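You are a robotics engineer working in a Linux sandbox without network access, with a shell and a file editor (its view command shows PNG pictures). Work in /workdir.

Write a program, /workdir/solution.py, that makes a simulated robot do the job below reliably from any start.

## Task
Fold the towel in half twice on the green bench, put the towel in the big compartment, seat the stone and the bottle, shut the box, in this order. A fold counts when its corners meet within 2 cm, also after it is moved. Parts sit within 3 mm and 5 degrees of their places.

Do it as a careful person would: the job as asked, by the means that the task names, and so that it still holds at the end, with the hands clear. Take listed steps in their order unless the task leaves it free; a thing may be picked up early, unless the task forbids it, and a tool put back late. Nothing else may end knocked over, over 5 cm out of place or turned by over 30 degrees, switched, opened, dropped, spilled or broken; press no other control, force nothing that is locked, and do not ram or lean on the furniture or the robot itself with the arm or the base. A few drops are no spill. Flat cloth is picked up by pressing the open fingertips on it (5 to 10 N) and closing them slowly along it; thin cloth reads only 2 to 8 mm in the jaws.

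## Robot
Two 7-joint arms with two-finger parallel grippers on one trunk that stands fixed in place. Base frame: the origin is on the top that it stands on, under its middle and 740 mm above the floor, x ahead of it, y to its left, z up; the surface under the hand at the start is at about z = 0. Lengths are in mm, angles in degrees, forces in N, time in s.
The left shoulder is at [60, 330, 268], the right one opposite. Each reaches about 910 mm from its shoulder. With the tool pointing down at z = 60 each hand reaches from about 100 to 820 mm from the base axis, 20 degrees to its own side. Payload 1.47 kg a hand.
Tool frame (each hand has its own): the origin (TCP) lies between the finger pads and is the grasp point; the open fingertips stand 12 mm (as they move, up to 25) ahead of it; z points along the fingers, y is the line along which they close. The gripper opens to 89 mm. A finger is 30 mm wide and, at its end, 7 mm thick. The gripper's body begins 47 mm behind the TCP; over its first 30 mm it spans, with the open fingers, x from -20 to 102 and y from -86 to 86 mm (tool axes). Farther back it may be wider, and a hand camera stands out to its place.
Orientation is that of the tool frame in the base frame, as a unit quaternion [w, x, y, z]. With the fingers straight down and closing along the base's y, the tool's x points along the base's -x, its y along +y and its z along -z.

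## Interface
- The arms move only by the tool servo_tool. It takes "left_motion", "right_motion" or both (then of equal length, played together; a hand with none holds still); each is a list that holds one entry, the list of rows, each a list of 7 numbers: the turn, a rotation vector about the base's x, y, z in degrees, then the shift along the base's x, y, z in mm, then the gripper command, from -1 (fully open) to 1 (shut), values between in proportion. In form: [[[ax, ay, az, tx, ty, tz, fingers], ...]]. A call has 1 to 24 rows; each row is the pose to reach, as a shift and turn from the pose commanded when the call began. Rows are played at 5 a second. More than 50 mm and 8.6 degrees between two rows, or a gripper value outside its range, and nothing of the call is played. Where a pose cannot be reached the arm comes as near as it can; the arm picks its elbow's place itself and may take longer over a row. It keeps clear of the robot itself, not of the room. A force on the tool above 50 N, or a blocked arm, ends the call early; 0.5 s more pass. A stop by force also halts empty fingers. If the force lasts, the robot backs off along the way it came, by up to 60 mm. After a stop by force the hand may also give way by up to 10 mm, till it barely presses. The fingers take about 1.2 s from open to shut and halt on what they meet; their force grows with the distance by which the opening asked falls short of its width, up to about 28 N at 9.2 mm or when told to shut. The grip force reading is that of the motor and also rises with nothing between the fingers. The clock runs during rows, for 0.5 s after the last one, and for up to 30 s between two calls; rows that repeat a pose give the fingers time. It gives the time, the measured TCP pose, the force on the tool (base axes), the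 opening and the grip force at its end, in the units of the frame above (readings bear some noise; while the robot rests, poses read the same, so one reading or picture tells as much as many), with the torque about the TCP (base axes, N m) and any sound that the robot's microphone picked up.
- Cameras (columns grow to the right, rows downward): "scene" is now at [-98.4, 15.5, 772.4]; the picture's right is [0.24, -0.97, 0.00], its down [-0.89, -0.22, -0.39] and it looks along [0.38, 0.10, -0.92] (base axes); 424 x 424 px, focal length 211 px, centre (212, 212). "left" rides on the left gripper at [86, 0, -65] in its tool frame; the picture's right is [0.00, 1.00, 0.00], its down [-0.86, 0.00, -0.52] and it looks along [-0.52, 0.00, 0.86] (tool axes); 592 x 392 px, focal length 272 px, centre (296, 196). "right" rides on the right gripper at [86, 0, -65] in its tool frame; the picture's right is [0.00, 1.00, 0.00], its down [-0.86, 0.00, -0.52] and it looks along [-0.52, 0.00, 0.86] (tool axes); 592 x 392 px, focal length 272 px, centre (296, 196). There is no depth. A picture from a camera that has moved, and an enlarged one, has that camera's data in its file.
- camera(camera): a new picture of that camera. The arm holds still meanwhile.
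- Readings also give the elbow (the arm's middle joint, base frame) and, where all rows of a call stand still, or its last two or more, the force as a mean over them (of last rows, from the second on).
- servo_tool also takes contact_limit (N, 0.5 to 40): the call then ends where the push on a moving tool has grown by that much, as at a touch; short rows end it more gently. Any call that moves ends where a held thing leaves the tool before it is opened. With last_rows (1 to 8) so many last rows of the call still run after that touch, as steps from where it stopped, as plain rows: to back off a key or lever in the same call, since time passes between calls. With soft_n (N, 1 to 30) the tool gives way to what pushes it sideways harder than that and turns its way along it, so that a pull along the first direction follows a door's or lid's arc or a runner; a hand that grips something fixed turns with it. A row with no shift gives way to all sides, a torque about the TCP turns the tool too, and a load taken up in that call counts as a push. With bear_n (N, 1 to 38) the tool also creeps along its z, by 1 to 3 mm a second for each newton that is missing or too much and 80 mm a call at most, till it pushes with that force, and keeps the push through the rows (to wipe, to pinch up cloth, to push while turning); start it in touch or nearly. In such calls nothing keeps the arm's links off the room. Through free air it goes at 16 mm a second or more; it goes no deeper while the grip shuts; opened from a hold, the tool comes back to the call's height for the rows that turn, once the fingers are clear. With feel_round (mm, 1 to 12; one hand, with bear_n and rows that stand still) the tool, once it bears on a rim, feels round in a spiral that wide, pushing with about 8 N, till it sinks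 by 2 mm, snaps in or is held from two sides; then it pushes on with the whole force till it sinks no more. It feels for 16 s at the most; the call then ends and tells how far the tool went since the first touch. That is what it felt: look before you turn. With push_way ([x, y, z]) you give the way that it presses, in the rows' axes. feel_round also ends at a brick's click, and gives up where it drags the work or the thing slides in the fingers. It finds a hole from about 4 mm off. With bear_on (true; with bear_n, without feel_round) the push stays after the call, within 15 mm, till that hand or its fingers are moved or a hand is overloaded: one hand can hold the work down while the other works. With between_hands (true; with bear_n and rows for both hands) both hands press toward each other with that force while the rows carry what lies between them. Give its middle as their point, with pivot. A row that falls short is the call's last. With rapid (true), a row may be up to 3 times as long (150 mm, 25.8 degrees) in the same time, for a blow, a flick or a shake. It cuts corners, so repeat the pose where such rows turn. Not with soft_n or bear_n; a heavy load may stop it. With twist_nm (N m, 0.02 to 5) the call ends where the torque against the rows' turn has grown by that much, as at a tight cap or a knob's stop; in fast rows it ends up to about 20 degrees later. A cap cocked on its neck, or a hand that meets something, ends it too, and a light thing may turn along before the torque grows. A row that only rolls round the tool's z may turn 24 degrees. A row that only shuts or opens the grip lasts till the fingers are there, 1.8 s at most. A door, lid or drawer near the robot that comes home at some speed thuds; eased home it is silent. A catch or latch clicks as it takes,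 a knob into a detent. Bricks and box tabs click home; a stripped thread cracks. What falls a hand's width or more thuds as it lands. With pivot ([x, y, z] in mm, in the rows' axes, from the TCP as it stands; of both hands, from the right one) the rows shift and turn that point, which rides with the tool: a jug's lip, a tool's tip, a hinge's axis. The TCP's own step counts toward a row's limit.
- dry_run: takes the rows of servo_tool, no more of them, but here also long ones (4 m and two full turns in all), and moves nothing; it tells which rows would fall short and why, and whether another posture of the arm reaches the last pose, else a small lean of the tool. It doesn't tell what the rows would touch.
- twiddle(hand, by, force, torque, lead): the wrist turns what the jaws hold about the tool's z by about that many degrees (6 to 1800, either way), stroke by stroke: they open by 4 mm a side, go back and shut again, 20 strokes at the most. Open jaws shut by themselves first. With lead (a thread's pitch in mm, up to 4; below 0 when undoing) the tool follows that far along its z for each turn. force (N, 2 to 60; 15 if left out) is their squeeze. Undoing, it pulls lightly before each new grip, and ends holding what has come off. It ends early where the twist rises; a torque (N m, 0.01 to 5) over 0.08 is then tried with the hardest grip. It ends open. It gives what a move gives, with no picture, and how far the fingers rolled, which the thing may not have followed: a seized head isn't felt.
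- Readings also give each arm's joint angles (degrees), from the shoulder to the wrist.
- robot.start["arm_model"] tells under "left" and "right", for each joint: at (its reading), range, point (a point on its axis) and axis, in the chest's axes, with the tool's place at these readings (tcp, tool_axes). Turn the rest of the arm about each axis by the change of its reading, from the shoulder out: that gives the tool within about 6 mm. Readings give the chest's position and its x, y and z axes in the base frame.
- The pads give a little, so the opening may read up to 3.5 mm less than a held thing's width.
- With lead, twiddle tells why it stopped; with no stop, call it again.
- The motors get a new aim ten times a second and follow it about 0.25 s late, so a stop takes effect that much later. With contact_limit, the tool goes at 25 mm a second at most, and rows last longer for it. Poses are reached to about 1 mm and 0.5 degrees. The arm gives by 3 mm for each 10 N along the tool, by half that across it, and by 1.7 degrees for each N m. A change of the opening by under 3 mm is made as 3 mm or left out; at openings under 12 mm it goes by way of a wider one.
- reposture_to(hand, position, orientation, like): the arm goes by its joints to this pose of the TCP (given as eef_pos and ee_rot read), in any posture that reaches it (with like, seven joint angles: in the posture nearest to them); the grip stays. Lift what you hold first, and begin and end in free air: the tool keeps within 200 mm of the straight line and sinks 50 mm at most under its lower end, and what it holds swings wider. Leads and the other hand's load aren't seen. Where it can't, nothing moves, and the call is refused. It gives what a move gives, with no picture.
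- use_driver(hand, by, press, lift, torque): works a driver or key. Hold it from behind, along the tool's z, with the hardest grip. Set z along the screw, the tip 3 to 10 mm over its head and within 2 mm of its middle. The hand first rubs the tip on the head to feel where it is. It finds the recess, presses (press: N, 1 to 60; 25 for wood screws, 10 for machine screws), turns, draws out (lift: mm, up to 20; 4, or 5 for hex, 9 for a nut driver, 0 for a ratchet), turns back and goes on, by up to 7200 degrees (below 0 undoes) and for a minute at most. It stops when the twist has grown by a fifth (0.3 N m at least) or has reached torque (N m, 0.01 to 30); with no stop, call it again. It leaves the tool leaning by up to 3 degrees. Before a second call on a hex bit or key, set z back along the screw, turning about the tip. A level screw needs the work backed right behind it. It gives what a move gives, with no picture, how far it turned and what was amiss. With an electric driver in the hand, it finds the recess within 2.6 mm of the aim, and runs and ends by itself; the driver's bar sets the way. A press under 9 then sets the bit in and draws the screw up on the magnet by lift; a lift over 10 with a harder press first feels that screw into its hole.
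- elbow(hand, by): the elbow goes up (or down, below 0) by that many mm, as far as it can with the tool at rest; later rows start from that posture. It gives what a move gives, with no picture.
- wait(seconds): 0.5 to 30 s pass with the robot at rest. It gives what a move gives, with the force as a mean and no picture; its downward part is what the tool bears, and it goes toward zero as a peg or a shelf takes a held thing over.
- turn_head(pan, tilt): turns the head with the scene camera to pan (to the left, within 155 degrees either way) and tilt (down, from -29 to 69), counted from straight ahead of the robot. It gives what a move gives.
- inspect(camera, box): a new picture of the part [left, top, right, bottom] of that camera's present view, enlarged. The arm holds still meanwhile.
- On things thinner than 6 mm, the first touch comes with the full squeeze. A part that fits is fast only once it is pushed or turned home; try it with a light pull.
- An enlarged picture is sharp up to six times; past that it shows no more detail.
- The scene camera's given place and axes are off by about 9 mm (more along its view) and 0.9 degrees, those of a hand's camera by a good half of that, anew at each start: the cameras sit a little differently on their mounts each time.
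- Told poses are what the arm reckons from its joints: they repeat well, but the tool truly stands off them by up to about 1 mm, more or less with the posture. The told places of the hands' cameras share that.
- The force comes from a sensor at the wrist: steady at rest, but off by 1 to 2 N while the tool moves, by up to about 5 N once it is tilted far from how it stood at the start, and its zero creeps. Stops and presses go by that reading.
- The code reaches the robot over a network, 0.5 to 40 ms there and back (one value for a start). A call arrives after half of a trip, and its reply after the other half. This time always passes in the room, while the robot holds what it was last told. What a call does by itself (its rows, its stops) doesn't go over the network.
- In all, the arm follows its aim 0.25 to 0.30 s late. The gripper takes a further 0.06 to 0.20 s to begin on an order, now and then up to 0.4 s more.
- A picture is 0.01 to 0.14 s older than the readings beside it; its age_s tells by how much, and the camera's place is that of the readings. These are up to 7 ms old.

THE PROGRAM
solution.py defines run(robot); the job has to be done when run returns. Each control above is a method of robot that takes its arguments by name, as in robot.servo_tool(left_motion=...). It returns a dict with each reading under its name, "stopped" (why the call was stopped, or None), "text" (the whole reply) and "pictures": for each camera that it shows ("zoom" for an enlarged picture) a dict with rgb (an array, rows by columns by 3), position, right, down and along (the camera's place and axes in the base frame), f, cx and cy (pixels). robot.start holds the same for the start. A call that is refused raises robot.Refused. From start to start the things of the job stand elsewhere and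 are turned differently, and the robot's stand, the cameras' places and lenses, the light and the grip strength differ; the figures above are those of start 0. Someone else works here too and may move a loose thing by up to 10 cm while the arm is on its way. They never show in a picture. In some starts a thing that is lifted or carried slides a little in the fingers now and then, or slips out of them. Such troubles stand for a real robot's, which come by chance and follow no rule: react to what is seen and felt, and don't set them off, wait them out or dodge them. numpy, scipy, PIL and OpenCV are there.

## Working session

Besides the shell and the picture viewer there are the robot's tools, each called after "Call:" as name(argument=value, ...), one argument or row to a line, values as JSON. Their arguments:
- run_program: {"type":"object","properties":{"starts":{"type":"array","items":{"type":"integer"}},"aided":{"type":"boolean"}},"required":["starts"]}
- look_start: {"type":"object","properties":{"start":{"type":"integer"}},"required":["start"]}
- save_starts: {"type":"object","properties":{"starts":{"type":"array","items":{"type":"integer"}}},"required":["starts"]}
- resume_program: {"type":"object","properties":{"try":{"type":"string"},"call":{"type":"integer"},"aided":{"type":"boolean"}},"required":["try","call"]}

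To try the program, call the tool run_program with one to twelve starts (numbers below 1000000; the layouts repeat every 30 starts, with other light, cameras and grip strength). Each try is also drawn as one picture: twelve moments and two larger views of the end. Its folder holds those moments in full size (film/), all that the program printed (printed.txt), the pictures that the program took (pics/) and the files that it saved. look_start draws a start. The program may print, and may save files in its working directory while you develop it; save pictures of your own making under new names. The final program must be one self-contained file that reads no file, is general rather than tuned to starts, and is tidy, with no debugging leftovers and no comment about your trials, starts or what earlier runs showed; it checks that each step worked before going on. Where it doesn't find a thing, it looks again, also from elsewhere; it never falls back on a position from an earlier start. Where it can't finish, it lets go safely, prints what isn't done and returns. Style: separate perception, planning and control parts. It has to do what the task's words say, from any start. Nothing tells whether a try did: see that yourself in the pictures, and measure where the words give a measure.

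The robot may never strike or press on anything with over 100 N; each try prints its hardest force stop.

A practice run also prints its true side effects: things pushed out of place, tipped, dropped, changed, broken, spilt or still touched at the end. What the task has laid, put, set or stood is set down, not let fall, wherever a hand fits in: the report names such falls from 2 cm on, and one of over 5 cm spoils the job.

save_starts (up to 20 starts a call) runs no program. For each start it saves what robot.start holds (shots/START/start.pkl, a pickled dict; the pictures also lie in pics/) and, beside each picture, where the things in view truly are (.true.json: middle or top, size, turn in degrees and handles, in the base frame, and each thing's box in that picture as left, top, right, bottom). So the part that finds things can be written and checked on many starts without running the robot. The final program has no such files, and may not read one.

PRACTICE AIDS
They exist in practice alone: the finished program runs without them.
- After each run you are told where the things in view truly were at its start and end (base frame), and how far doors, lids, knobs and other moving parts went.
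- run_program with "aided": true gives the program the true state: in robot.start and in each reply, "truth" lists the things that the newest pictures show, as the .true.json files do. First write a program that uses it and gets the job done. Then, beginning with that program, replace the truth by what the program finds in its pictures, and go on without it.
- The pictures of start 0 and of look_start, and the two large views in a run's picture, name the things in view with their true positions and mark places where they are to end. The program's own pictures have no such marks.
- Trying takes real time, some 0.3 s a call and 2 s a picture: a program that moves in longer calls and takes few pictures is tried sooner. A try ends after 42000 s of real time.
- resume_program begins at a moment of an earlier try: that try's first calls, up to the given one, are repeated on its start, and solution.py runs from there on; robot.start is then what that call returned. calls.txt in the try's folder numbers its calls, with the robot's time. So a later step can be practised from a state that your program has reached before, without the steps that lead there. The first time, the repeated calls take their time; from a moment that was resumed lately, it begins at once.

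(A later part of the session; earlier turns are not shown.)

```bash
cd /workdir/dev && cat > /tmp/p.py <<'EOF'
from ed import *
sub('c_edges.py','''    _S["cover"] = cover
''','')
sub('c_edges.py','return thing if cover > 0.3 * area else None','return thing if cover > 0.45 * area else None')
F='f_route.py'
between(F,'    def with_open_box','    def clearance','''    def with_open_box(self, wall=BOX_WALL):
        """The same room with the four walls of the box, made so thick on their outside, in place of its whole body."""
        if "box" not in self.prisms:
            return self
        box = self.prisms["box"]
        length, width = np.array(box.size) + 2 * (wall - BOX_WALL)
        sides = [((end * (length - wall) / 2, 0), (wall, width)) for end in (-1, 1)]
        sides += [((0, end * (width - wall) / 2), (length, wall)) for end in (-1, 1)]
        walls = {index: Rect(box.outward(middle), box.yaw, size, box.height) for index, (middle, size) in enumerate(sides)}
        return replace(self, prisms={**self.without("box").prisms, **walls})

    def around(self, thing):
        """The room as the fingers find it beside a thing: without that thing and what it lies on."""
        room = self.without(thing.name)
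        prisms = dict((room.with_open_box(50.0) if room.prisms["box"].distance(thing.centre) < 0 else room).prisms)
        if "lid" in prisms:
            prisms["knob"] = disc(prisms["lid"].centre, 20.0, KNOB[:, 2].max())
        return replace(self, prisms={name: prism for name, prism in prisms.items() if prism.distance(thing.centre) > 0})

''')
between(F,'def exposure','def find_route','''def exposure(points, room):
    """How much of a load's way leads near the bench's edge, high over it or across the box."""
    risks = (190 + room.bench.distance(points)).clip(0) / 80 + (points[:, 2] - 130).clip(0) / 150
    return norm(np.diff(points, axis=0)) @ (risks ** 2 + 0.8 * (room.prisms["box"].distance(points) < 20))[1:]


''')
sub(F,'[2].point, room.bench) if laden','[2].point, room) if laden')
F='g_parts.py'
between(F,'    beneath = {name','    for hand in HANDS:\n        taking','''    around, best = room.around(thing), None
''')
sub(F,'14.0 if seating else 6.0','14.0 if seating else 8.0 if thing.floor > 0 else 6.0')
sub(F,'''def free_poses(''','''def plan_nudge(thing, room):
    """A hand, its pose with the shut fingertips on top of a hemmed-in thing and the shift that draws it free; or None."""
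    around, outline = room.around(thing), thing.prism.lattice(25)
    shifts = np.r_[np.zeros((1, 2)), 42.0 * direction(np.arange(0, 360, 15))]
    points = outline + shifts[:, None]
    gaps = [prism.distance(points).min(1) for prism in [*around.prisms.values(), *FEET]] + [-room.bench.distance(points).max(1)]
    crowding = ((50 - np.array(gaps)).clip(0) ** 2).sum(0)
    if thing.name == "lid" or crowding[0] - crowding.min() < 300:
        return None
    shift = at_height(shifts[crowding.argmin()], 0.0)
    top = at_height(thing.pose.outward([0, 0, 15.0])[:2], thing.prism.height)
    yaws, pitches, offsets = np.array(list(itertools.product(range(0, 360, 15), (0, 15, -15, 30, -30), (0.0, 0.12)))).T
    axes = tool_axes(yaws, pitches)
    tools = Pose(top + offsets[:, None] * shift - axes[..., 2] * tip_length(0.0), axes)
    margins = np.array([np.minimum(*(access(hand, tools.shifted(way), around, 0.0, 60.0) for way in (0.0, shift))) for hand in HANDS])
    across = np.abs(axes[..., 1] @ unit(shift))
    worth = np.where(margins > 0, np.minimum(margins, 15) - np.abs(pitches) - across * (20 + 200 * offsets) - 20 * offsets, -np.inf)
    hand, index = np.unravel_index(worth.argmax(), worth.shape)
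    return (HANDS[hand], tools[index], shift) if margins.max() > 0 else None


def free_poses(''')
sub(F,'''        return 0.3 * (850 - shared).clip(0) + 3 * (25 + LEEWAY[thing.name] / 2 - leeway).clip(0) + 1000 * (leeway < 6)
''','''        way = thing.centre + np.linspace(0, points.mean(-2) - thing.centre, 12)
        carrying = 0.08 * norm(way[-1] - way[0]) + 60 * (thing.name != "lid") * (room.prisms["box"].distance(way).min(0) < 0)
        return 0.3 * (850 - shared).clip(0) + 3 * (25 + LEEWAY[thing.name] / 2 - leeway).clip(0) + 1000 * (leeway < 6) + carrying
''')
F='i_parts.py'
sub(F,'''    def _approach(self, name, plan):''','''    def _nudge(self, thing):
        """Draws a thing away from what hems it in, with the shut fingertips resting lightly on it."""
        place, arms, nudge = self.place, self.arms, plan_nudge(thing, self.place.room)
        if nudge is None:
            raise Trouble(f"no hand gets at the {thing.name}")
        hand, tool, shift = nudge
        place.rest(other(hand))
        place.rise(hand)
        arms.grip({hand: 0.0})
        place.travel(hand, tool.at(max(tool.point[2] + 45.0, 125.0)))
        arms.settle(hand, tool.shifted(25.0 * UP))
        touched = arms.shift(hand, -35.0 * UP, step=3.0, contact_limit=3.0)
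        note("NUDGE", touched, arms.pose(hand).point - tool.point, shift, arms.force(hand))
        if touched:
            arms.shift(hand, shift, step=4.0, bear_n=3.0, push_way=[0.0, 0.0, -1.0])
        arms.move({hand: arms.aim[hand].at(140.0)}, step=20.0)
        place.measure("box")

    def _approach(self, name, plan):''')
sub(F,'''            if carry is None:
                raise Trouble(f"no hand gets at the {name}")
            place.rest''','''            if carry is None:
                self._nudge(before)
                raise Trouble(f"the {name} had to be drawn free first")
            place.rest''')
sub(F,'''                if plan(thing) is None:
                    break''','''                if not plan(thing) and not plan_nudge(thing, place.room):
                    break''')
EOF
python3 - < /tmp/p.py && cd .. && python3 dev/build.py && grep -n "def at_height" -A4 src/a_head.py; grep -n '"box"' src/h_control.py | head -20
```

```text
67:def at_height(xy, z):
68-    xy = np.asarray(xy, float)[..., :2]
69-    return np.concatenate([xy, np.broadcast_to(z, xy.shape[:-1])[..., None]], -1)
70-
71-
328:                self.things[thing.name] = turn_insert_ahead(views, thing) if thing.name == "box" else thing
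368:        distance = 340.0 if name in ("box", "lid") else 270.0
374:        thing = name != "box" and locate_roughly(views, name, guess.centre, guess.yaw)
385:        others = self.room.without(name, "towel", "stone", "bottle").prisms.values() if name != "box" else ()
388:        self.things[name] = turn_insert_ahead([view], thing, guess.yaw) if name == "box" else thing
394:        spots = [self.things["box"].centre, *(self.bench.outward((along, 0.0)) for along in (0.0, -380.0, 380.0))]
431:        overview = self.search(["box", "lid"], 5)
432:        self.eyes.mounts["scene"] = [scene_camera_mount(overview, [self.measure("lid"), self.measure("box")])]
```

```bash
cd /workdir/dev && cat > /tmp/p.py <<'EOF'
from ed import *
sub('h_control.py','''            if not any(self.look_round(guess) for guess in guesses):
''','''            if not any(self.look_round(guess) for guess in guesses):
                if last and name == "box":
                    self.things[name] = last
''')
EOF
python3 - < /tmp/p.py && cat > e90.py <<'EOF'
def local(place, name):
    b, t = _S['truth'][NAMES['box']], _S['truth'][NAMES[name]]; box = place.things['box']
    return f"{Rect(np.array(b['centre'][:2]), box.yaw, (0, 0)).inward(t['centre']).round().astype(int).tolist()}z{t['centre'][2]:.0f}t{t['tilt']:.0f}".replace(' ', '')
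_n0 = Packer._nudge
def _n1(p, thing): _n0(p, thing); HIST.append('N' + local(p.place, thing.name))
Packer._nudge = _n1
def run(robot):
    place = Workplace(robot); p = Packer(place); place.survey(); place.find_towel(); arms = place.arms
    rng = np.random.default_rng(int(abs(place.things['box'].centre[0]) * 7))
    for name, tilt in (('bottle', 0), ('stone', 0), ('bottle', 45), ('bottle', 45)):
        try:
            def plan(thing):
                box = place.things['box']; sx = rng.choice([-1, 1]); g, w, c = grips_of(thing, True)
                spots = [(s * 75, -106 if name == 'bottle' else -82, 64.0) for s in (sx, -sx)] + [(s * 75, -40, 64.0) for s in (sx, -sx)]
                for spot in spots:
                    yaws = np.arange(0, 360, 15) if name == 'bottle' else np.array([90, 270])
                    goals = box.pose.then(Pose(np.tile(spot, (len(yaws), 1)) + [0, 10 * (tilt > 0), 0], turn(0, -tilt) @ turn(2, yaws)))
                    carry = plan_carry(thing, goals, 0.0, place.room, (g, w, c))
                    if carry: return carry
            place.measure(name); goal = p._take(name, plan); p._poise(goal, -10.0); arms.grip({p.hand: 36.}); arms.shift(p.hand, 60 * UP); p.name = None
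            place.things[name] = Thing(name, standing(goal.point[:2], 0., 6.)); place.measure(name); HIST.append('\n' + name + local(place, name))
            HIST.append(p.clear(name, lambda _, points: np.full(points.shape[:-2], 200.0)))
        except Trouble as t: HIST.append('FAIL'); p.free_hand()
        except Exception: print(traceback.format_exc()[-600:]); break
    print(*HIST, sep='|')
EOF
cd .. && sh dev/b.sh dev/cloth.py dev/e90.py && python3 dev/chk.py
```

```text
(no output)
```

Call:
run_program(
  starts=[246,251,258,180],
  aided=true,
)

```text
start 246: the program ran to its end; ended at 604 s after 366 calls; force stops 1, the hardest at 50 N; side effects: none; picture: runs/216_start246/film.png
truly, at the start (base frame, mm): towel middle [362.0, -228.0, 15.0], its own corners [[379.0, -208.0, 1.0], [401.0, -161.0, 12.0], [402.0, -211.0, 26.0], [313.0, -344.0, 1.0]], 28% lying open; green bench top [199.0, -209.0, 0.0], turned 96.0 degrees; big compartment top [193.0, 124.0, 6.0], turned -162.0 degrees; cleaning kit box middle [203.0, 95.0, 31.0], turned -162.0 degrees; oilstone middle [477.0, -340.0, 13.0], turned -31.0 degrees; dropper bottle middle [473.0, -469.0, 23.0], turned -20.0 degrees; kit box lid middle [307.0, -517.0, 20.0], turned 172.0 degrees
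truly, at the end (base frame, mm): towel middle [362.0, -228.0, 15.0], its own corners [[379.0, -208.0, 1.0], [401.0, -161.0, 12.0], [402.0, -211.0, 26.0], [313.0, -344.0, 1.0]], 28% lying open; green bench top [199.0, -209.0, 0.0], turned 96.0 degrees; big compartment top [193.0, 124.0, 6.0], turned -162.0 degrees; cleaning kit box middle [202.0, 95.0, 31.0], turned -162.0 degrees; oilstone middle [483.0, -468.0, 13.0], turned -112.0 degrees; dropper bottle middle [342.0, -72.0, 23.0], turned -150.0 degrees; kit box lid middle [307.0, -517.0, 20.0], turned 172.0 degrees
!out of reach|
bottle[-29,-47]z20t90|True|!stopped (left hand): arm w|
stone[-41,-82]z19t90|True|
bottle[-74,-94]z29t0|N[-67,-87]z29t0|!bottle had to be drawn fre|N[-39,-62]z29t0|!bottle had to be drawn fre|True|!stopped in row 4 (right ha|FAIL

start 251: the program ran to its end; ended at 548 s after 340 calls; force stops 0; side effects: none; picture: runs/216_start251/film.png
truly, at the start (base frame, mm): towel middle [198.0, -188.0, 17.0], its own corners [[172.0, -194.0, 1.0], [156.0, -264.0, 21.0], [151.0, -234.0, 22.0], [273.0, -93.0, 1.0]], 25% lying open; green bench top [269.0, -220.0, 0.0], turned -92.0 degrees; big compartment top [273.0, -584.0, 6.0], turned 26.0 degrees; cleaning kit box middle [259.0, -557.0, 31.0], turned 26.0 degrees; oilstone middle [17.0, -143.0, 13.0], turned -98.0 degrees; dropper bottle middle [27.0, 167.0, 23.0], turned 43.0 degrees; kit box lid middle [225.0, 62.0, 20.0], turned 89.0 degrees
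truly, at the end (base frame, mm): towel middle [198.0, -188.0, 17.0], its own corners [[172.0, -194.0, 1.0], [156.0, -264.0, 21.0], [151.0, -234.0, 22.0], [273.0, -93.0, 1.0]], 25% lying open; green bench top [269.0, -220.0, 0.0], turned -92.0 degrees; big compartment top [273.0, -588.0, 6.0], turned 25.0 degrees; cleaning kit box middle [260.0, -560.0, 31.0], turned 25.0 degrees; oilstone middle [441.0, -723.0, 13.0], turned 29.0 degrees; dropper bottle middle [447.0, -484.0, 14.0], turned -62.0 degrees; kit box lid middle [225.0, 62.0, 20.0], turned 89.0 degrees

bottle[54,-17]z20t90|True|
stone[76,-79]z19t0|N[52,-57]z19t0|!stone had to be drawn free|True|
bottle[-77,-58]z20t90|True|
bottle[72,-59]z20t90|True

start 258: the program ran to its end; ended at 536 s after 332 calls; force stops 1, the hardest at 50 N; side effects: none; picture: runs/216_start258/film.png
truly, at the start (base frame, mm): towel middle [288.0, -200.0, 16.0], its own corners [[313.0, -198.0, 1.0], [343.0, -189.0, 24.0], [335.0, -154.0, 21.0], [227.0, -262.0, 1.0]], 25% lying open; green bench top [186.0, -147.0, 0.0], turned 95.0 degrees; big compartment top [186.0, 105.0, 6.0], turned -83.0 degrees; cleaning kit box middle [217.0, 109.0, 31.0], turned -83.0 degrees; oilstone middle [432.0, -174.0, 13.0], turned -177.0 degrees; dropper bottle middle [425.0, -412.0, 23.0], turned -4.0 degrees; kit box lid middle [289.0, -551.0, 20.0], turned -171.0 degrees
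truly, at the end (base frame, mm): towel middle [288.0, -200.0, 16.0], its own corners [[313.0, -198.0, 1.0], [343.0, -189.0, 24.0], [335.0, -154.0, 21.0], [227.0, -262.0, 1.0]], 25% lying open; green bench top [186.0, -147.0, 0.0], turned 95.0 degrees; big compartment top [187.0, 116.0, 6.0], turned -87.0 degrees; cleaning kit box middle [218.0, 118.0, 31.0], turned -87.0 degrees; oilstone middle [160.0, 51.0, 19.0], turned -176.0 degrees; dropper bottle middle [83.0, -582.0, 14.0], turned 101.0 degrees; kit box lid middle [289.0, -551.0, 20.0], turned -171.0 degrees

bottle[-71,12]z20t90|True|
stone[77,-77]z19t0|!stone is not in fingers|!stopped in row 2 (right ha|N[83,-75]z19t0|!stone had to be drawn free|N[61,-61]z19t0|!stone had to be drawn free|True|
bottle[5,-103]z20t90|True|
bottle[78,-63]z45t86|N[59,-51]z45t90|!bottle had to be drawn fre|True

start 180: the program ran to its end; ended at 328 s after 205 calls; force stops 1, the hardest at 61 N; side effects: none; picture: runs/216_start180/film.png
truly, at the start (base frame, mm): towel middle [200.0, 112.0, 16.0], its own corners [[180.0, 106.0, 1.0], [164.0, 37.0, 12.0], [151.0, 84.0, 24.0], [236.0, 231.0, 1.0]], 26% lying open; green bench top [274.0, 111.0, 0.0], turned -90.0 degrees; big compartment top [255.0, -162.0, 6.0], turned -37.0 degrees; cleaning kit box middle [273.0, -138.0, 31.0], turned -37.0 degrees; oilstone middle [38.0, 120.0, 13.0], turned 156.0 degrees; dropper bottle middle [71.0, 542.0, 23.0], turned 163.0 degrees; kit box lid middle [284.0, 424.0, 20.0], turned -29.0 degrees
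truly, at the end (base frame, mm): towel middle [200.0, 112.0, 16.0], its own corners [[180.0, 106.0, 1.0], [164.0, 37.0, 12.0], [151.0, 84.0, 24.0], [236.0, 231.0, 1.0]], 26% lying open; green bench top [274.0, 111.0, 0.0], turned -90.0 degrees; big compartment top [255.0, -163.0, 6.0], turned -37.0 degrees; cleaning kit box middle [273.0, -138.0, 31.0], turned -37.0 degrees; oilstone middle [51.0, 195.0, 13.0], turned 152.0 degrees; dropper bottle middle [461.0, 23.0, 14.0], turned 53.0 degrees; kit box lid middle [284.0, 424.0, 20.0], turned -29.0 degrees

bottle[-30,-108]z29t0|True|!stone is not in fingers|FAIL|
bottle[16,-69]z20t90|True|!stopped in row 4 (right ha|FAIL
```

```bash
cd /workdir && for s in 246 258 180; do echo == $s; grep -vE "INHAND" runs/216_start$s/log.txt | cut -c1-250; done; python3 dev/t36.py 216_start258 0 400; ls runs/216_start258/v*.pkl | sed 's/.*\/v//; s/.pkl//' | sort -n | awk '($1>110&&$1<215)' | tr '\n' ' '
```

```text
== 246
[83 118s] TEXT right hand out of reach, row 9 (row 9: the arm would meet the other arm; short by 12.0 mm and 10.0 degrees) [ 55.2 -30.7  -0.3 140.   -0.   70.7  -0. ] [  60.2   11.4   12.8  109.7   -4.5   52.7 -136.6]
[83 120s] TROUBLE out of reach
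[138 206s] STOP reposture_to stopped (left hand): the arm was blocked (arm near the other arm) [ 55.1 -30.7  -0.3 140.   -0.   70.7  -0. ] [ 73.6   1.    6.7 126.2 -26.2  41.2  68.5]
[138 207s] TROUBLE stopped (left hand): the arm was blocked (arm near the other arm); the commanded pose is now the measured one
[295 475s] NUDGE True [-0.2  0.5  0.8] [-21.  -36.4   0. ] [0.3 0.1 0.5]
[300 483s] TROUBLE the bottle had to be drawn free first
[309 500s] NUDGE True [0.7 1.4 1.5] [-21.  -36.4   0. ] [ 0.4 -0.4  0.4]
[314 508s] TROUBLE the bottle had to be drawn free first
[357 589s] STOP servo_tool stopped in row 4 (right hand): the force on the tool passed its limit at 50 N (the readings are from after the stop) [ 54.7 -30.7   0.2 140.   -0.   70.7  -0.1] [  53.6   21.3    2.2  128.3  100.7   46.1 -156.9]
[357 590s] TROUBLE stopped in row 4 (right hand): the force on the tool passed its limit at 50 N (the readings are from after the stop); the commanded pose is now the measured one
== 258
[143 221s] TROUBLE the stone is not in the fingers
[172 269s] STOP servo_tool stopped in row 2 (right hand): the force on the tool passed its limit at 50 N (the readings are from after the stop) [ 54.9 -30.7   0.1 140.   -0.   70.7  -0. ] [  79.5   -3.7   -3.   147.3   -0.3   37.1 -148.3]
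[172 270s] TROUBLE stopped in row 2 (right hand): the force on the tool passed its limit at 50 N (the readings are from after the stop); the commanded pose is now the measured one
[183 287s] NUDGE True [ 0.   0.4 26.6] [29.7 29.7  0. ] [-0.1  1.7  1. ]
[188 295s] TROUBLE the stone had to be drawn free first
[197 308s] NUDGE True [ 0.1  0.1 -3.5] [21.  36.4  0. ] [-0.1  0.3  0.2]
[202 316s] TROUBLE the stone had to be drawn free first
[233 365s] TEXT heard: thud
[256 405s] SLID [ 2.  -0.   0.6  0.1 -2.4 -0. ]
[303 485s] NUDGE True [ 0.1  0.6 -0.6] [10.9 40.6  0. ] [-0.2  0.3  0.7]
[308 492s] TROUBLE the bottle had to be drawn free first
== 180
[123 189s] TROUBLE the stone is not in the fingers
[194 306s] STOP servo_tool stopped in row 4 (right hand): the force on the tool passed its limit at 61 N (the readings are from after the stop) [ 55.2 -30.8  -0.3 140.1   0.1  70.6  -0. ] [-24.6   5.1   0.2 151.3  41.4  77.9  52.7]
[194 308s] TROUBLE stopped in row 4 (right hand): the force on the tool passed its limit at 61 N (the readings are from after the stop); the commanded pose is now the measured one
2 box 217 109 31 -83 0; 2 stone 432 -174 13 -177 0; 2 bottle 425 -412 23 -4 0; 2 lid 289 -551 20 -171 0; 76 bottle 220 181 20 -81 90; 99 bottle 83 -580 104 -126 90 r45; 131 stone 150 23 19 -175 0; 150 box 218 118 31 -87 0; 150 stone 147 31 19 -177 0; 202 stone 160 54 19 -176 0; 209 bottle 85 -579 14 -126 90; 234 bottle 115 108 20 -171 90; 256 bottle 78 -577 100 143 90 r45; 264 bottle 84 -581 14 142 90; 292 bottle 159 37 45 -55 86; 308 bottle 170 56 45 -78 90; 327 bottle 84 -579 102 101 90 r45; 
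112 117 131 133 135 137 150 152 155 156 157 158 160 162 167 169 176 178 188 190 192 202 204 206 209 212 
```

```bash
cd /workdir && N=4 H=200 python3 dev/vs.py 216_start258 131 133 137 150 176 178 202 204 && cat > dev/t44.py <<'EOF'
from off import *
for a,b in [(131,133),(135,137),(150,152),(160,162),(167,169),(176,178),(190,192),(204,206)]:
    V=[load(f'/workdir/runs/216_start258/v{n:03d}.pkl') for n in (a,b)]
    th=locate_roughly(V,'stone',np.array([150,30.]),0.)
    print(a,[v.pose.point.round() for v in V],th and (th.centre.round(),round(th.floor),round(th.yaw),round(fit_colours(V,'stone',th.pose.outward([0,0,12.5]))[1])))
EOF
cd dev; python3 t44.py
```

```text
131 [array([149.,  15., 296.]), array([ 27., -47., 260.])] (array([150.,  24.]), 8, 5, 1720)
135 [array([156.,  14., 295.]), array([ 18., -15., 259.])] (array([348.,  90.]), 27, 92, 1885)
150 [array([350.,  98., 292.]), array([214., 125., 255.])] None
160 [array([364.,  71., 292.]), array([229.,  98., 255.])] None
167 [array([210., 100., 295.]), array([220., -27., 259.])] (array([147.,  32.]), 8, -177, 1484)
176 [array([157.,  29., 295.]), array([ 75., 149., 259.])] (array([146.,  32.]), 10, 3, 2353)
190 [array([153.,  24., 295.]), array([  9.,  29., 259.])] (array([147.,  33.]), 10, 3, 1845)
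204 [array([149.,  22., 296.]), array([ 83., -88., 259.])] (array([369., 100.]), 1, 98, 1885)
```

View /workdir/dev/m.png

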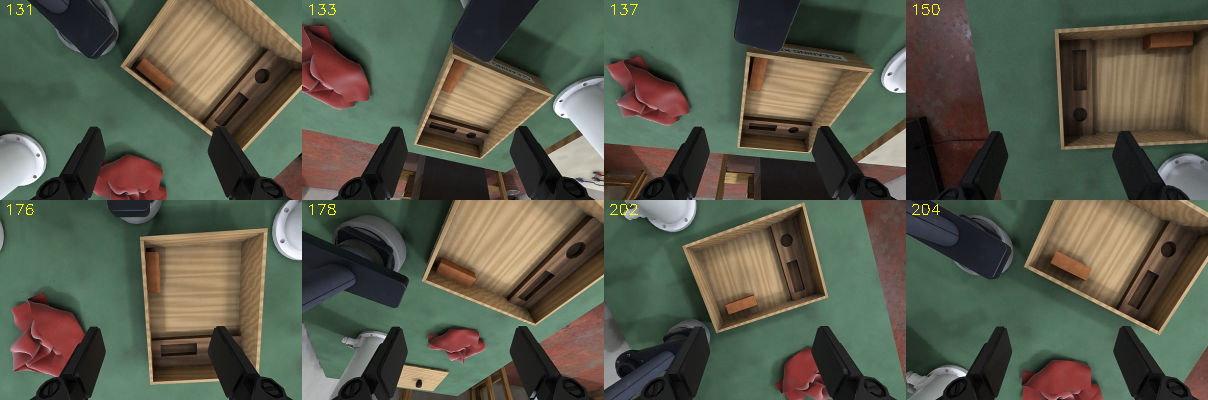

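```bash
cd /workdir/dev && cat > t42.py <<'EOF'
from off import *
ims=[]
for n in (135,137,204,206):
    v=load(f'/workdir/runs/216_start258/v{n:03d}.pkl'); im=v.rgb.copy(); m=ndimage.binary_opening(v.material('stone')); im[m]=(0,255,255)
    ims.append(cv2.resize(im.astype(np.uint8),None,fx=.5,fy=.5,interpolation=cv2.INTER_AREA))
    print(n,[(len(p),p.mean(0).round().tolist(),np.median(v.colours[p[:,1],p[:,0]],0).round(2).tolist()) for p in blobs(m,500)][:4].__repr__().replace('0000000','').replace('9999999','')[:420])
save(ims,4)
EOF
python3 t42.py | sed -E 's/([0-9]\.[0-9]{2})[0-9]+/\1/g'
```

```text
135 [(4561, [520.0, 211.0], [0.60, 0.25, -0.49]), (2209, [301.0, 142.0], [0.76, 0.25, -0.20]), (550, [465.0, 157.0], [0.70, 0.34, -1.00])]
137 [(1769, [302.0, 144.0], [0.75, 0.25, -0.18]), (1697, [322.0, 278.0], [0.60, 0.28, -0.74]), (1352, [40.0, 358.0], [0.66, 0.37, -0.83])]
204 [(5646, [531.0, 169.0], [0.61, 0.27, -0.47]), (2359, [321.0, 128.0], [0.75, 0.23, 0.12]), (595, [472.0, 112.0], [0.72, 0.34, -0.97])]
206 [(1593, [301.0, 168.0], [0.73, 0.23, 0.05]), (1230, [195.0, 254.0], [0.60, 0.28, -0.81]), (1043, [23.0, 333.0], [0.62, 0.25, -1.08])]
```

```bash
cd /workdir/dev && cat > t45.py <<'EOF'
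from off import *
S=[];I=[]
for run in sorted(glob.glob('/workdir/runs/2[01][58]_start*')):
    for f in sorted(glob.glob(run+'/v*.pkl'))[::2][:70]:
        d=pickle.load(open(f,'rb'))
        if d['cam']=='scene' or d['pic']['f']>300 or d['tool'][d['cam']][2]<85: continue
        v=load(f); t=v.truth.get('oilstone')
        if t and t['centre'][2]<30 and norm(v.pose.point-t['centre'])<400:
            p=v.project(at_height(Rect(np.array(t['centre'][:2]),t['yaw'],(60,14)).lattice(5),t['centre'][2]+12.5))
            if v.holds(p).all(): S.append(np.median(v.sample(v.colours,p),0))
        b,c=v.truth.get(NAMES['box']),v.truth.get('big compartment')
        if b and c and norm(v.pose.point-b['centre'])<420:
            u=unit(np.subtract(b['centre'][:2],c['top'][:2])); p=v.project(at_height(Rect(b['centre'][:2]+110*u,heading(u),(10,150)).lattice(5),20.))
            if v.holds(p).all(): I.append(np.median(v.sample(v.colours,p),0))
for A in (S,I): print(len(A)); print(np.percentile(A,[1,3,10,50,90,97,99],axis=0).T)
EOF
python3 t45.py
```

```text
128
[[ 0.45  0.45  0.68  0.73  0.75  0.76  0.76]
 [ 0.05  0.06  0.21  0.24  0.26  0.27  0.28]
 [-0.18 -0.16 -0.09  0.14  0.28  0.44  0.55]]
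147
[[ 0.46  0.46  0.51  0.53  0.55  0.55  0.59]
 [-0.01 -0.    0.01  0.02  0.05  0.08  0.12]
 [-0.8  -0.72 -0.56 -0.35 -0.06  0.42  0.51]]
```

```bash
cd /workdir/dev && cat > /tmp/p.py <<'EOF'
from ed import *
sub('b_view.py','''        if name == "dark":''','''        if name == "orange":
            return self.material("stone") & (red > 0.64 - 0.1 * light.clip(max=0))
        if name == "dark":''')
sub('c_edges.py','(HULLS[name], "stone", 1.0, -0.6)','(HULLS[name], "orange", 1.0, -0.6)')
sub('c_edges.py','{"stone": ("stone", 2200)','{"stone": ("orange", 2200)')
F='i_parts.py'
sub(F,'''            before = place.things[name]
            carry = plan(before)
''','''            before = place.things[name]
            if before.floor > 0:
                place.measure("box")
            carry = plan(before)
''')
sub(F,'''        arms.move({hand: arms.aim[hand].at(140.0)}, step=20.0)
        place.measure("box")
''','''        arms.move({hand: arms.aim[hand].at(140.0)}, step=20.0)
''')
sub(F,'''shifted(42.0 * UP))
        arms.shift(hand, -42.0 * UP''','''shifted(58.0 * UP))
        arms.shift(hand, -58.0 * UP''')
EOF
python3 - < /tmp/p.py && cd .. && python3 dev/build.py && cd dev && python3 t44.py | cut -d']' -f4- ; sed -i "s/,round(lib._S\['cover'\])//" t41.py t43.py; python3 t41.py stone | sed 's/array//g; s/  */ /g; s/[(),]//g'; python3 t43.py
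```

```text
 (array([150.,  24.]), 4, -175, 1657)
 (array([150.,  24.]), 1, 5, 1761)
 None
 None
 (array([145.,  32.]), 4, -177, 1336)
 (array([146.,  32.]), 5, -177, 2206)
 (array([147.,  33.]), 3, 3, 1771)
 (array([160.,  55.]), 4, 4, 1706)
710 [0 0 3] 'U' 1; 391 [ 0 0 -3] 'U' 0; 448 [-1 0 -1] 'U' 0; 474 [ 0 -2 -6] 'U' 1; 496 None; 535 [ 0 1 -3] 'U' 0; 597 [-2 1 -3] 'U' 0; 632 [-1 1 -3] 'U' 0; 691 [-1 1 -1] 'U' 0; 712 [-1 1 -1] 'U' 0; 800 [-1 0 -3] 'U' -1; 825 [ 0 -4 -7] 'U' 0; 866 [ 0 2 -2] 'U' 1; 925 [-1 -1 -2] 'U' -1; 981 [-2 1 -3] 'U' 0; 1002 None; 1175 [-1 0 -3] 'U' 1; 1224 [-2 -5 -7] 'U' -2; 1248 None; 1287 [-1 0 -3] 'U' 0; 1315 None; 1346 [-2 0 -4] 'U' 1; 1370 None; 1404 [-2 -2 -5] 'U' 0; 1424 [-1 -4 -7] 'U' -1; 431 [-1 0 -2] 'U' 0; 0.10677814483642578
94
```

```bash
cd /workdir/dev && python3 - <<'EOF'
from ed import *
sub('c_edges.py','(HULLS[name], "orange", 1.0, -0.6)','(HULLS[name], "stone", 1.0, -0.6)')
EOF
cd .. && python3 dev/build.py; grep -E "TOWEL (down|halved|seen halve|pushed|bitten|carried|landed|tips)|SPAN|resting \[" runs/215_start242/log.txt | cut -c1-150 | sed 's/TOWEL //; s/array//g' | head -48
```

```text
[293 483s] SPAN 259.5 [0.4 1.2 1.8]
[303 494s] resting [(([ -7.6, 148.6]), 97, np.float64(0.79)), (([ -12.1, -143.2]), 90, np.float64(0.97))]
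[306 496s] resting [(([ -1.6, 146. ]), 95, np.float64(0.86)), (([   0.6, -146.6]), 92, np.float64(0.98))]
[310 500s] down top 34 [[11,-150,31],[1,-149,1],[1,146,1],[10,149,28]] 31 299
[315 504s] halved top 16 [[-10,-144,3],[1,-149,1],[1,146,1],[0,157,1]] 12 306
[331 523s] seen halve top 16 [[-10,-144,3],[1,-149,1],[1,146,1],[0,157,1]] 12 306
[409 657s] pushed top 16 [[308,0,5],[314,11,1],[20,-1,-7],[10,-3,-11]] 13 304
[415 668s] bitten 2.9 top 31 [[308,0,5],[314,11,1],[16,0,7],[13,-1,27]] 20 302
[419 674s] carried [ 0.  11.9  0. ] top 93 [[4,0,5],[-2,-11,1],[82,0,81],[63,0,91]] 21 116
[421 677s] landed top 32 [[3,0,3],[-3,-12,1],[33,-1,21],[15,1,30]] 20 42
[433 694s] tips top 26 [[3,-1,3],[-2,-12,1],[19,-1,14],[2,1,10]] 13 28
[697 1115s] SPAN 262.0 [-0.2 -0.   0.6  1.4]
[707 1126s] resting [(([-19. , 142.5]), 89, np.float64(0.92)), (([ -15. , -150.7]), 77, np.float64(0.66))]
[710 1128s] resting [(([  1.8, 147.8]), 93, np.float64(0.96)), (([   2.4, -145.7]), 85, np.float64(0.79))]
[714 1132s] down top 31 [[10,148,27],[0,147,11],[-9,-146,6],[11,-148,30]] 31 296
[719 1136s] halved top 19 [[1,156,3],[-1,150,3],[-9,-146,6],[-6,-141,19]] 14 302
[735 1156s] seen halve top 19 [[1,156,3],[-1,150,3],[-9,-146,6],[-6,-141,19]] 14 302
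[753 1190s] pushed top 20 [[7,1,-8],[13,-1,-6],[310,0,6],[304,3,20]] 16 303
[759 1201s] bitten 2.9 top 30 [[15,3,29],[18,0,16],[310,0,6],[304,3,20]] 16 296
[763 1207s] carried [-1.3  9.5  0. ] top 92 [[63,-1,91],[67,1,81],[0,1,6],[5,-2,20]] 15 106
[765 1209s] landed top 30 [[12,-4,28],[17,-1,20],[-1,1,5],[5,-2,19]] 12 27
[777 1227s] tips top 22 [[3,-4,17],[16,1,13],[-1,0,4],[3,-1,16]] 13 19
[818 1282s] pushed top 21 [[5,4,0],[2,18,-3],[6,1,-12],[3,4,-2]] 11 20
[824 1293s] bitten 4.3 top 31 [[9,5,25],[6,20,30],[9,0,21],[8,4,23]] 5 22
[828 1305s] carried top 224 [[1,-37,219],[-9,-16,224],[-13,-44,214],[-3,-40,218]] 12 30
[830 1310s] landed top 46 [[35,6,39],[29,27,46],[15,1,36],[26,3,38]] 11 32
[842 1325s] tips top 39 [[7,6,21],[0,25,15],[2,-1,11],[3,5,20]] 11 27
[1172 1898s] SPAN 264.5 [-0.4 -0.1  0.2  0.6  1.4]
[1182 1909s] resting [None, (([ -18.1, -142.9]), 86, np.float64(0.99))]
[1189 1920s] resting [None, (([ -13.3, -145.7]), 88, np.float64(0.93))]
[1196 1930s] resting [None, (([ -15. , -145.8]), 87, np.float64(0.95))]
[1199 1932s] resting [(([ -3.9, 146.5]), 101, np.float64(0.5)), (([ -15. , -145.5]), 88, np.float64(0.94))]
[1203 1936s] down top 34 [[-3,-145,9],[11,-153,23],[8,142,34],[-6,147,1]] 36 302
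[1208 1941s] halved top 13 [[-4,-146,5],[-6,-147,7],[-9,151,11],[-5,148,1]] 11 298
[1224 1961s] seen halve top 13 [[-4,-146,5],[-6,-147,7],[-9,151,11],[-5,148,1]] 11 298
```

```bash
cd /workdir && grep -n "^def \|^class \|^[A-Z_, ]* = " src/g_strokes.py | cut -c1-170; sed -n '/^def halving_states/,/^$/p' src/g_strokes.py
```

```text
18:BITE_DEPTH, CORNER_ROOM = 15.0, 70.0
19:OVERHANG, SCOOP_DEPTH, SCOOP_TILT = 31.0, 26.0, 46.0
21:SCOOP_WAYS = {"flip": ((40, 20), (26, 44), (0, 47), (0, 36), (8.5, 24), (9, 15), (5, 7), (0, 0)),
23:PINCH_ROOM, PINCH_INSET, FLAP_LENGTH, CORNER_DEPTH = 50.0, 3.0, 30.0, 20.0
24:HALF_SIDE, HOLDER_GRIP = TOWEL_SIDE / 2, (16.0, 19.5)
25:SIGHTING = 4  # the point on the way of a halving from which the hands look at the corners on the bench
26:TILTS = (0.0, 20.0, -20.0, 40.0, -40.0)
27:HOLDER_LEAN, RUNNER_LEAN, BANK, FLAP_SLANT = 50.0, 10.0, 40.0, 23.0
31:class Jaw:
52:class Rub:
72:RUBS = {"spread": Rub(42.0, 0.0, 0.2, 1.2, 8.0), "pinch": Rub(42.0, 0.0, 0.2, 0.3, 8.0), "shift": Rub(58.0, 58.0, 0.0, 0.0, 7.5)}
73:PAT = Rub(0.0, 0.0, 0.0, -3.2, 3.0)
77:class Stroke:
176:class Hold:
186:HALVE, SPREAD = Stroke("halve", (126.0, -126.0), TOWEL_SIDE), Stroke("spread", (0.0,), HALF_SIDE, 325.0)
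187:SHIFT = Stroke("shift", (0.0,), TOWEL_SIDE)
188:FLIPS = {side: Stroke("flip", (side * 52.0,), HALF_SIDE) for side in (1, -1)}
189:STOWS = {side: Stroke("stow", (side * 44.0,), HALF_SIDE, HALF_SIDE) for side in (1, -1)}
193:class Meeting:
253:def pinching_holds(tip, spread=90.0):
259:def stowing_holds(tips):
264:def scooping_state(shut, opening, back=0.0, down=0.0):
274:def plucking_holds(towel, cost=0.0):
280:def unfolding_holds(towel, spreads_made):
302:def folded_holds(towel, stroke, station):
316:def arm_margin(hand, joints, room, opening):
327:def pair_margin(joints):
333:def poise(stance, frames, height, tilts, room, opening=3.0):
353:def windings(stance, states, joints):
359:def tightness(margin):
364:def glide(states, step):
379:def way_margin(stance, joints, states, room, opening=3.0):
388:def postures_at(stance, state):
393:class Course:
454:def spanned(state, span):
460:def halving_states(course, station, grips):
470:def compartment_of(box):
474:class StrokePlanner:
477:    SHIFTING, RUNS, HANDLE_TURNS = 16.0, np.arange(0.0, 441.0, 40.0), (90.0, 0.0, 45.0, -45.0)
758:def plan_approach(course, room):
def halving_states(course, station, grips):
    """The jaws' states on the way of a halving, for fingertips that hold at (depth, inset) from their corners."""
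    states = []
    for key, planned, slope in zip(HALVE.way, [course.carry[-1], *course.lay], (90, 90, 100, 135, 95, 55, 25, 0)):
        keys = [key + (depth - 12.0) * direction(-slope) for depth, _ in grips]
        states.append(np.array([(*placed(station, along, side * (HALF_SIDE - inset)), height, own[4])
                                for (along, height), (_, inset), side, own in zip(keys, grips, (1, -1), planned)]))
    return states
```

```bash
cd /workdir && cat > dev/t46.py <<'EOF'
import re,glob,sys,ast,numpy as np
# per stow: the corners relative to the lowest one at each stage, across mirrored by the side
for log in sorted(glob.glob('/workdir/runs/*/log.txt')):
    run=log.split('/')[-2]
    if int(run[:3])<int(sys.argv[1]): continue
    cur=None
    for l in open(log):
        m=re.search(r"SCOOP (\w+) (-?\d) Jaw\(hand='(\w)\w+', side=(-?\d), lean=([\d.-]+)",l)
        if m: cur=dict(tag=f'{run[4:].replace("start","")} {m[2]}{m[3]}{m[4]}L{float(m[5]):.0f}',side=int(m[2]),kind=m[1]); t=re.findall(r'\[\[([^\]]+)\]\]',l); cur['tag']+=' %.0f/%.0f'%(float(t[0].split()[-1]),float(t[1].split()[-1]))
        m=re.search(r'TOWEL (pushed|bitten|landed|tips) ?([\d.]*) ?top \d+ (\S+) (\d+) (\d+)',l)
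        if m and cur and cur['kind']==sys.argv[2]:
            cur[m[1]]=(np.array(ast.literal_eval(m[3])),int(m[5]),m[2])
            if m[1]=='tips':
                o=np.argsort(cur['tips'][0][:,2])
                print(cur['tag'],'w',cur['bitten'][2],*[f"{k[0]}{cur[k][1]}:"+' '.join('%d,%d'%tuple((K[i]-K[o[0]])[:2]*[1,cur['side']]) for i in o[1:])+' |' for k in ('pushed','bitten','landed','tips') for K in [cur[k][0]]])
EOF
python3 dev/t46.py 208 stow
```

```text
213 -1r1L0 35/0 w 4.4 p12:-4,-1 -5,-8 -6,-1 | b17:-1,-1 0,-6 0,0 | l16:3,-5 4,-11 8,-4 | t11:-3,-6 0,-10 -1,-6 |
214 1r-1L0 35/0 w 4.4 p16:-2,-3 -1,-3 7,3 | b13:1,-3 5,-3 11,3 | l20:1,-2 11,-5 20,1 | t11:2,0 4,-1 6,4 |
216 -1r1L0 35/0 w 4.8 p11:-6,0 -8,-3 -9,0 | b21:1,-1 0,-3 2,0 | l26:13,-8 13,-10 20,-7 | t6:0,-1 0,-3 1,2 |
217 1l1L24 46/0 w 4.3 p10:-2,-1 -5,4 -4,9 | b15:-1,-1 -4,6 -4,10 | l14:4,-2 7,4 10,5 | t9:-2,3 -3,6 -2,8 |
219 1r-1L0 35/0 w 4.3 p13:-1,3 -2,0 -5,6 | b16:2,0 0,-2 2,5 | l17:6,-1 7,-4 14,0 | t9:2,1 4,-4 3,2 |
219 1r1L0 35/0 w 4.3 p10:-1,5 0,-5 -1,2 | b19:3,3 2,-7 0,1 | l20:8,4 10,0 10,8 | t17:-4,6 -5,3 -9,12 |
219 1r-1L0 35/0 w 4.3 p15:5,2 0,-3 0,3 | b17:10,-1 9,-5 9,2 | l19:11,-3 16,-11 17,-5 | t35:6,-21 7,-31 7,-26 |
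221 1r-1L0 46/-15 w 4.8 p17:-8,0 -14,3 0,8 | b21:0,1 -4,5 4,9 | l24:4,-7 19,-2 21,3 | t18:-1,-7 -2,-8 15,-2 |
226 1r1L24 35/0 w 4.4 p8:2,3 -5,0 -5,3 | b14:4,0 -1,1 0,4 | l16:7,6 8,7 9,10 | t12:3,5 -2,5 -1,11 |
229 -1r-1L0 46/-15 w 4.8 p16:-6,4 -8,5 -10,13 | b22:-2,2 -3,3 -1,13 | l32:16,3 28,3 29,13 | t17:4,8 8,6 7,15 |
240 1l-1L0 46/0 w 4.3 p7:0,0 -4,3 -2,6 | b17:1,-1 -1,2 3,6 | l16:2,-1 9,1 15,4 | t6:0,-1 0,0 2,2 |
241 1r-1L0 46/-15 w 4.3 p9:-3,-4 -4,-3 -6,1 | b16:0,-5 1,-6 1,-1 | l22:5,-16 11,-17 18,-13 | t14:1,-14 2,-13 3,-10 |
242 1r1L0 46/0 w 4.3 p20:-4,17 -3,3 -1,3 | b22:-3,20 -1,4 0,5 | l32:14,26 11,2 20,5 | t27:-2,26 1,6 5,7 |
246 -1r1L0 35/0 w 4.3 p10:-2,-3 -5,2 -8,2 | b19:8,-6 5,-2 6,-1 | l23:13,-11 12,-5 19,-7 | t12:7,-7 0,0 8,-4 |
251 1r-1L0 46/-15 w 4.8 p18:-3,-2 -6,4 -4,7 | b16:0,-3 5,2 9,4 | l18:2,-3 1,-6 16,-6 | t20:-2,-3 3,-5 13,-11 |
252 1r-1L0 46/0 w 4.4 p11:0,-1 -2,4 -3,5 | b19:6,-2 2,3 8,6 | l18:8,-3 14,-1 18,2 | t10:2,-3 3,-2 2,-3 |
258 1r-1L0 35/0 w 4.3 p12:-2,2 -5,2 -4,10 | b15:-1,2 2,1 2,10 | l15:1,2 9,-1 11,6 | t10:0,2 3,-2 3,7 |
259 -1r-1L0 46/-15 w 13.7 p22:-7,-11 -3,-3 -6,1 | b14:5,-11 12,-6 3,-1 | l20:2,-20 3,-8 1,-11 | t19:0,-5 14,9 0,4 |
```

```bash
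cd /workdir && sed -n 18,175p src/g_strokes.py; sed -n 259,272p src/g_strokes.py
```

```text
BITE_DEPTH, CORNER_ROOM = 15.0, 70.0
OVERHANG, SCOOP_DEPTH, SCOOP_TILT = 31.0, 26.0, 46.0
# (back, down) of the rear fingertip: in under the drooping hem, then out and up along the arc of the hem's end.
SCOOP_WAYS = {"flip": ((40, 20), (26, 44), (0, 47), (0, 36), (8.5, 24), (9, 15), (5, 7), (0, 0)),
              "stow": ((40, 20), (26, 34), (14, 44), (-1, 46), (6, 36), (8.5, 24), (8, 15), (0, 0))}
PINCH_ROOM, PINCH_INSET, FLAP_LENGTH, CORNER_DEPTH = 50.0, 3.0, 30.0, 20.0
HALF_SIDE, HOLDER_GRIP = TOWEL_SIDE / 2, (16.0, 19.5)
SIGHTING = 4  # the point on the way of a halving from which the hands look at the corners on the bench
TILTS = (0.0, 20.0, -20.0, 40.0, -40.0)
HOLDER_LEAN, RUNNER_LEAN, BANK, FLAP_SLANT = 50.0, 10.0, 40.0, 23.0


@dataclass(frozen=True)
class Jaw:
    """A hand at the towel with its camera to the left (side 1) or right (-1), and its wrist leaning to the other side.

    Its height is that of the lower corner of its fingertips.
    """
    hand: str
    side: int
    lean: float = 0.0

    @property
    def reversed(self):
        """The same hand, for frames that face the other way."""
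        return replace(self, side=-self.side)

    def pose(self, state, opening=3.0):
        upright = tool_axes(state[..., 2] - 90 * self.side, 0.0, self.side * state[..., 4])
        axes, raised = upright @ turn(1, self.lean), 15 * np.sin(np.radians(self.lean))
        return Pose(at_height(state[..., :2], state[..., 3]) - raised * upright[..., 2] - tip_length(opening) * axes[..., 2], axes)


@dataclass(frozen=True)
class Rub:
    """How the fingertips go from a `first` to a `last` opening while they press on the cloth.

    The jaw goes ahead by the part `drift` of that change, and its rear finger stands lower by `heel`.
    """
    first: float
    last: float
    drift: float
    heel: float
    force: float

    @property
    def openings(self):
        return np.r_[[self.first] * 3, np.linspace(self.first, self.last, 11), self.last]

    def state(self, frames, opening, height=4.0):
        tilt = np.degrees(np.arctan2(self.heel, max(opening + 7, 15)))
        return np.array([(*frame, height, tilt) for frame in placed(frames, self.drift * abs(opening - self.first))])


RUBS = {"spread": Rub(42.0, 0.0, 0.2, 1.2, 8.0), "pinch": Rub(42.0, 0.0, 0.2, 0.3, 8.0), "shift": Rub(58.0, 58.0, 0.0, 0.0, 7.5)}
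PAT = Rub(0.0, 0.0, 0.0, -3.2, 3.0)


@dataclass(frozen=True)
class Stroke:
    """`kind` is "pinch", "halve", "flip", "stow", "spread" or "shift".

    The jaws hold at `offsets` to the left of the station, or for a pinch to the left of the hem.
    """
    kind: str
    offsets: tuple
    width: float
    length: float = TOWEL_SIDE

    @property
    def side(self):
        return 1 if sum(self.offsets) >= 0 else -1

    @property
    def scooped(self):
        return self.kind in ("flip", "stow")

    @property
    def opening(self):
        return FULL_OPENING if self.scooped else RUBS[self.kind].first

    @property
    def way(self):
        """(along, height) of the jaws at the station."""
        if self.kind == "spread":
            return (self.length, 400.0), (self.length - 215.0, 115.0), (0.0, 7.0)
        if self.kind == "halve":
            return (-60.0, 380.0), (-60.0, 298.0), (75.0, 245.0), (225.0, 115.0), (160.0, 120.0), (100.0, 98.0), (45.0, 45.0), (12.0, 12.0)
        if self.kind == "flip":
            angles = np.linspace(0, np.pi, 17)[1:]
            return tuple(zip(SCOOP_DEPTH + (self.length - 2 * SCOOP_DEPTH - 2) * (1 - np.cos(angles)) / 2, 12 + 96 * np.sin(angles) ** 1.3))
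        return (165.0, 196.0), (162.0, 128.0), (115.0, 104.0), (70.0, 68.0), (38.0, 34.0), (28.0, 16.0)

    @property
    def lifts(self):
        """(along, aside, height) by which a bite is lifted for the towel to hang."""
        if self.kind == "pinch":
            return (20.0, 30.0 * self.side, 130.0), (50.0, 70.0 * self.side, 250.0), (60.0, 80.0 * self.side, 400.0)
        return (20.0, 0.0, 160.0), (45.0, 0.0, 300.0)

    @property
    def release(self):
        """How wide the jaws open to let go, how far they go back meanwhile, and how far in all before they rise."""
        return {"flip": (30.0, 12.0, -24.0), "stow": (22.0, 3.0, 24.0), "halve": (14.0, 0.0, 22.0), "spread": (58.0, 29.0, 29.0)}[self.kind]

    @property
    def sheet(self):
        """The part of the bench that the cloth sweeps in the station's frame, or that a folded towel covers in its own."""
        if self.scooped:
            return Rect(np.array([self.length, self.side * self.width]) / 2, 0.0, (self.length, self.width))
        first, last = (-25.0, self.length - 10) if self.kind == "spread" else (-25.0, 185.0)
        return Rect(np.array([(first + last) / 2, 0.0]), 0.0, (last - first, self.width))

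    @property
    def stances(self):
        leans = (0.0,) if self.kind == "pinch" else (0.0, 24.0)
        return [(Jaw(hand, side, lean),) for lean in leans for hand in HANDS for side in (1, -1)]

    @property
    def tilts(self):
        """A scooping jaw's tilts at the bench's edge and at the end of its flip or its lift, the best first."""
        return [(first, last) for first in (SCOOP_TILT, 35.0) for last in ((-40.0, -20.0, 0.0) if self.kind == "flip" else (0.0, 30.0))]

    def scoop_keys(self, first, last):
        """(along, height, tilt) from a berth, from where the jaw has shut to the end of the flip or the lift."""
        keys = [(SCOOP_DEPTH, 8.0), *(self.way if self.kind == "flip" else ((35.0, 60.0), (75.0, 130.0), (120.0, 215.0)))]
        return [(*key, np.interp(part, (0.1, 0.8), (first, last))) for key, part in zip(keys, np.linspace(0, 1, len(keys)))]

    def frames(self, stations, along):
        return [placed(stations, along, offset) for offset in self.offsets]

    def state(self, station, along, height, tilt=0.0):
        return np.array([(*frame, height, tilt) for frame in self.frames(station, along)])

    def middle(self, station):
        """Where the middle of the towel comes to lie."""
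        return placed(station, *self.sheet.centre + (self.length / 4 * (self.kind == "flip"), 0.0))[:2]

    def handle(self, frames):
        """Where a folded towel that lies at these frames is pressed to slide it."""
        return placed(frames, OVERHANG + 56.0, self.sheet.centre[1])

    def tips(self, station):
        """Frames at which the towel's free corners come to lie, facing into the cloth."""
        if self.kind == "halve":
            return [placed(station, 0.0, end * HALF_SIDE, -45 * end) for end in (1, -1)]
        return [placed(station, self.length, 0.0, 135 * self.side) if self.kind == "flip" else placed(station, 0.0, 0.0, 45 * self.side)]

    def next_holds(self, frames):
        """The holds that the towel may offer once this stroke has laid it at these stations."""
        if self.kind == "halve":
            return [Hold(FLIPS[end], [placed(frames, 0.0, end * HALF_SIDE, -90 * end)]) for end in FLIPS]
        if self.kind == "flip":
            return stowing_holds(*self.tips(frames))
        return pinching_holds(placed(frames, self.length - 30, 0.0, 180.0))


@dataclass
def stowing_holds(tips):
    """The holds on both hems of the twice folded towel; `tips` faces from its four tips along its diagonal."""
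    return [Hold(STOWS[side], [placed(tips, 0.0, 0.0, -45 * side)]) for side in STOWS]


def scooping_state(shut, opening, back=0.0, down=0.0):
    """The state of an open jaw whose rear fingertip is that far back and down from where it is in the state `shut`.

    Under the hem the arm has reach to spare, so that the jaw can always take its best tilt there.
    """
    tilt = shut[0, 4] + (SCOOP_TILT - shut[0, 4]) * opening / FULL_OPENING * np.interp(back, (9.0, 40.0), (1.0, 0.0))
    ahead, up = opening / 2 * direction(tilt)
    return np.c_[placed(shut, ahead - back), shut[:, 3] + up - down, [tilt]]
```

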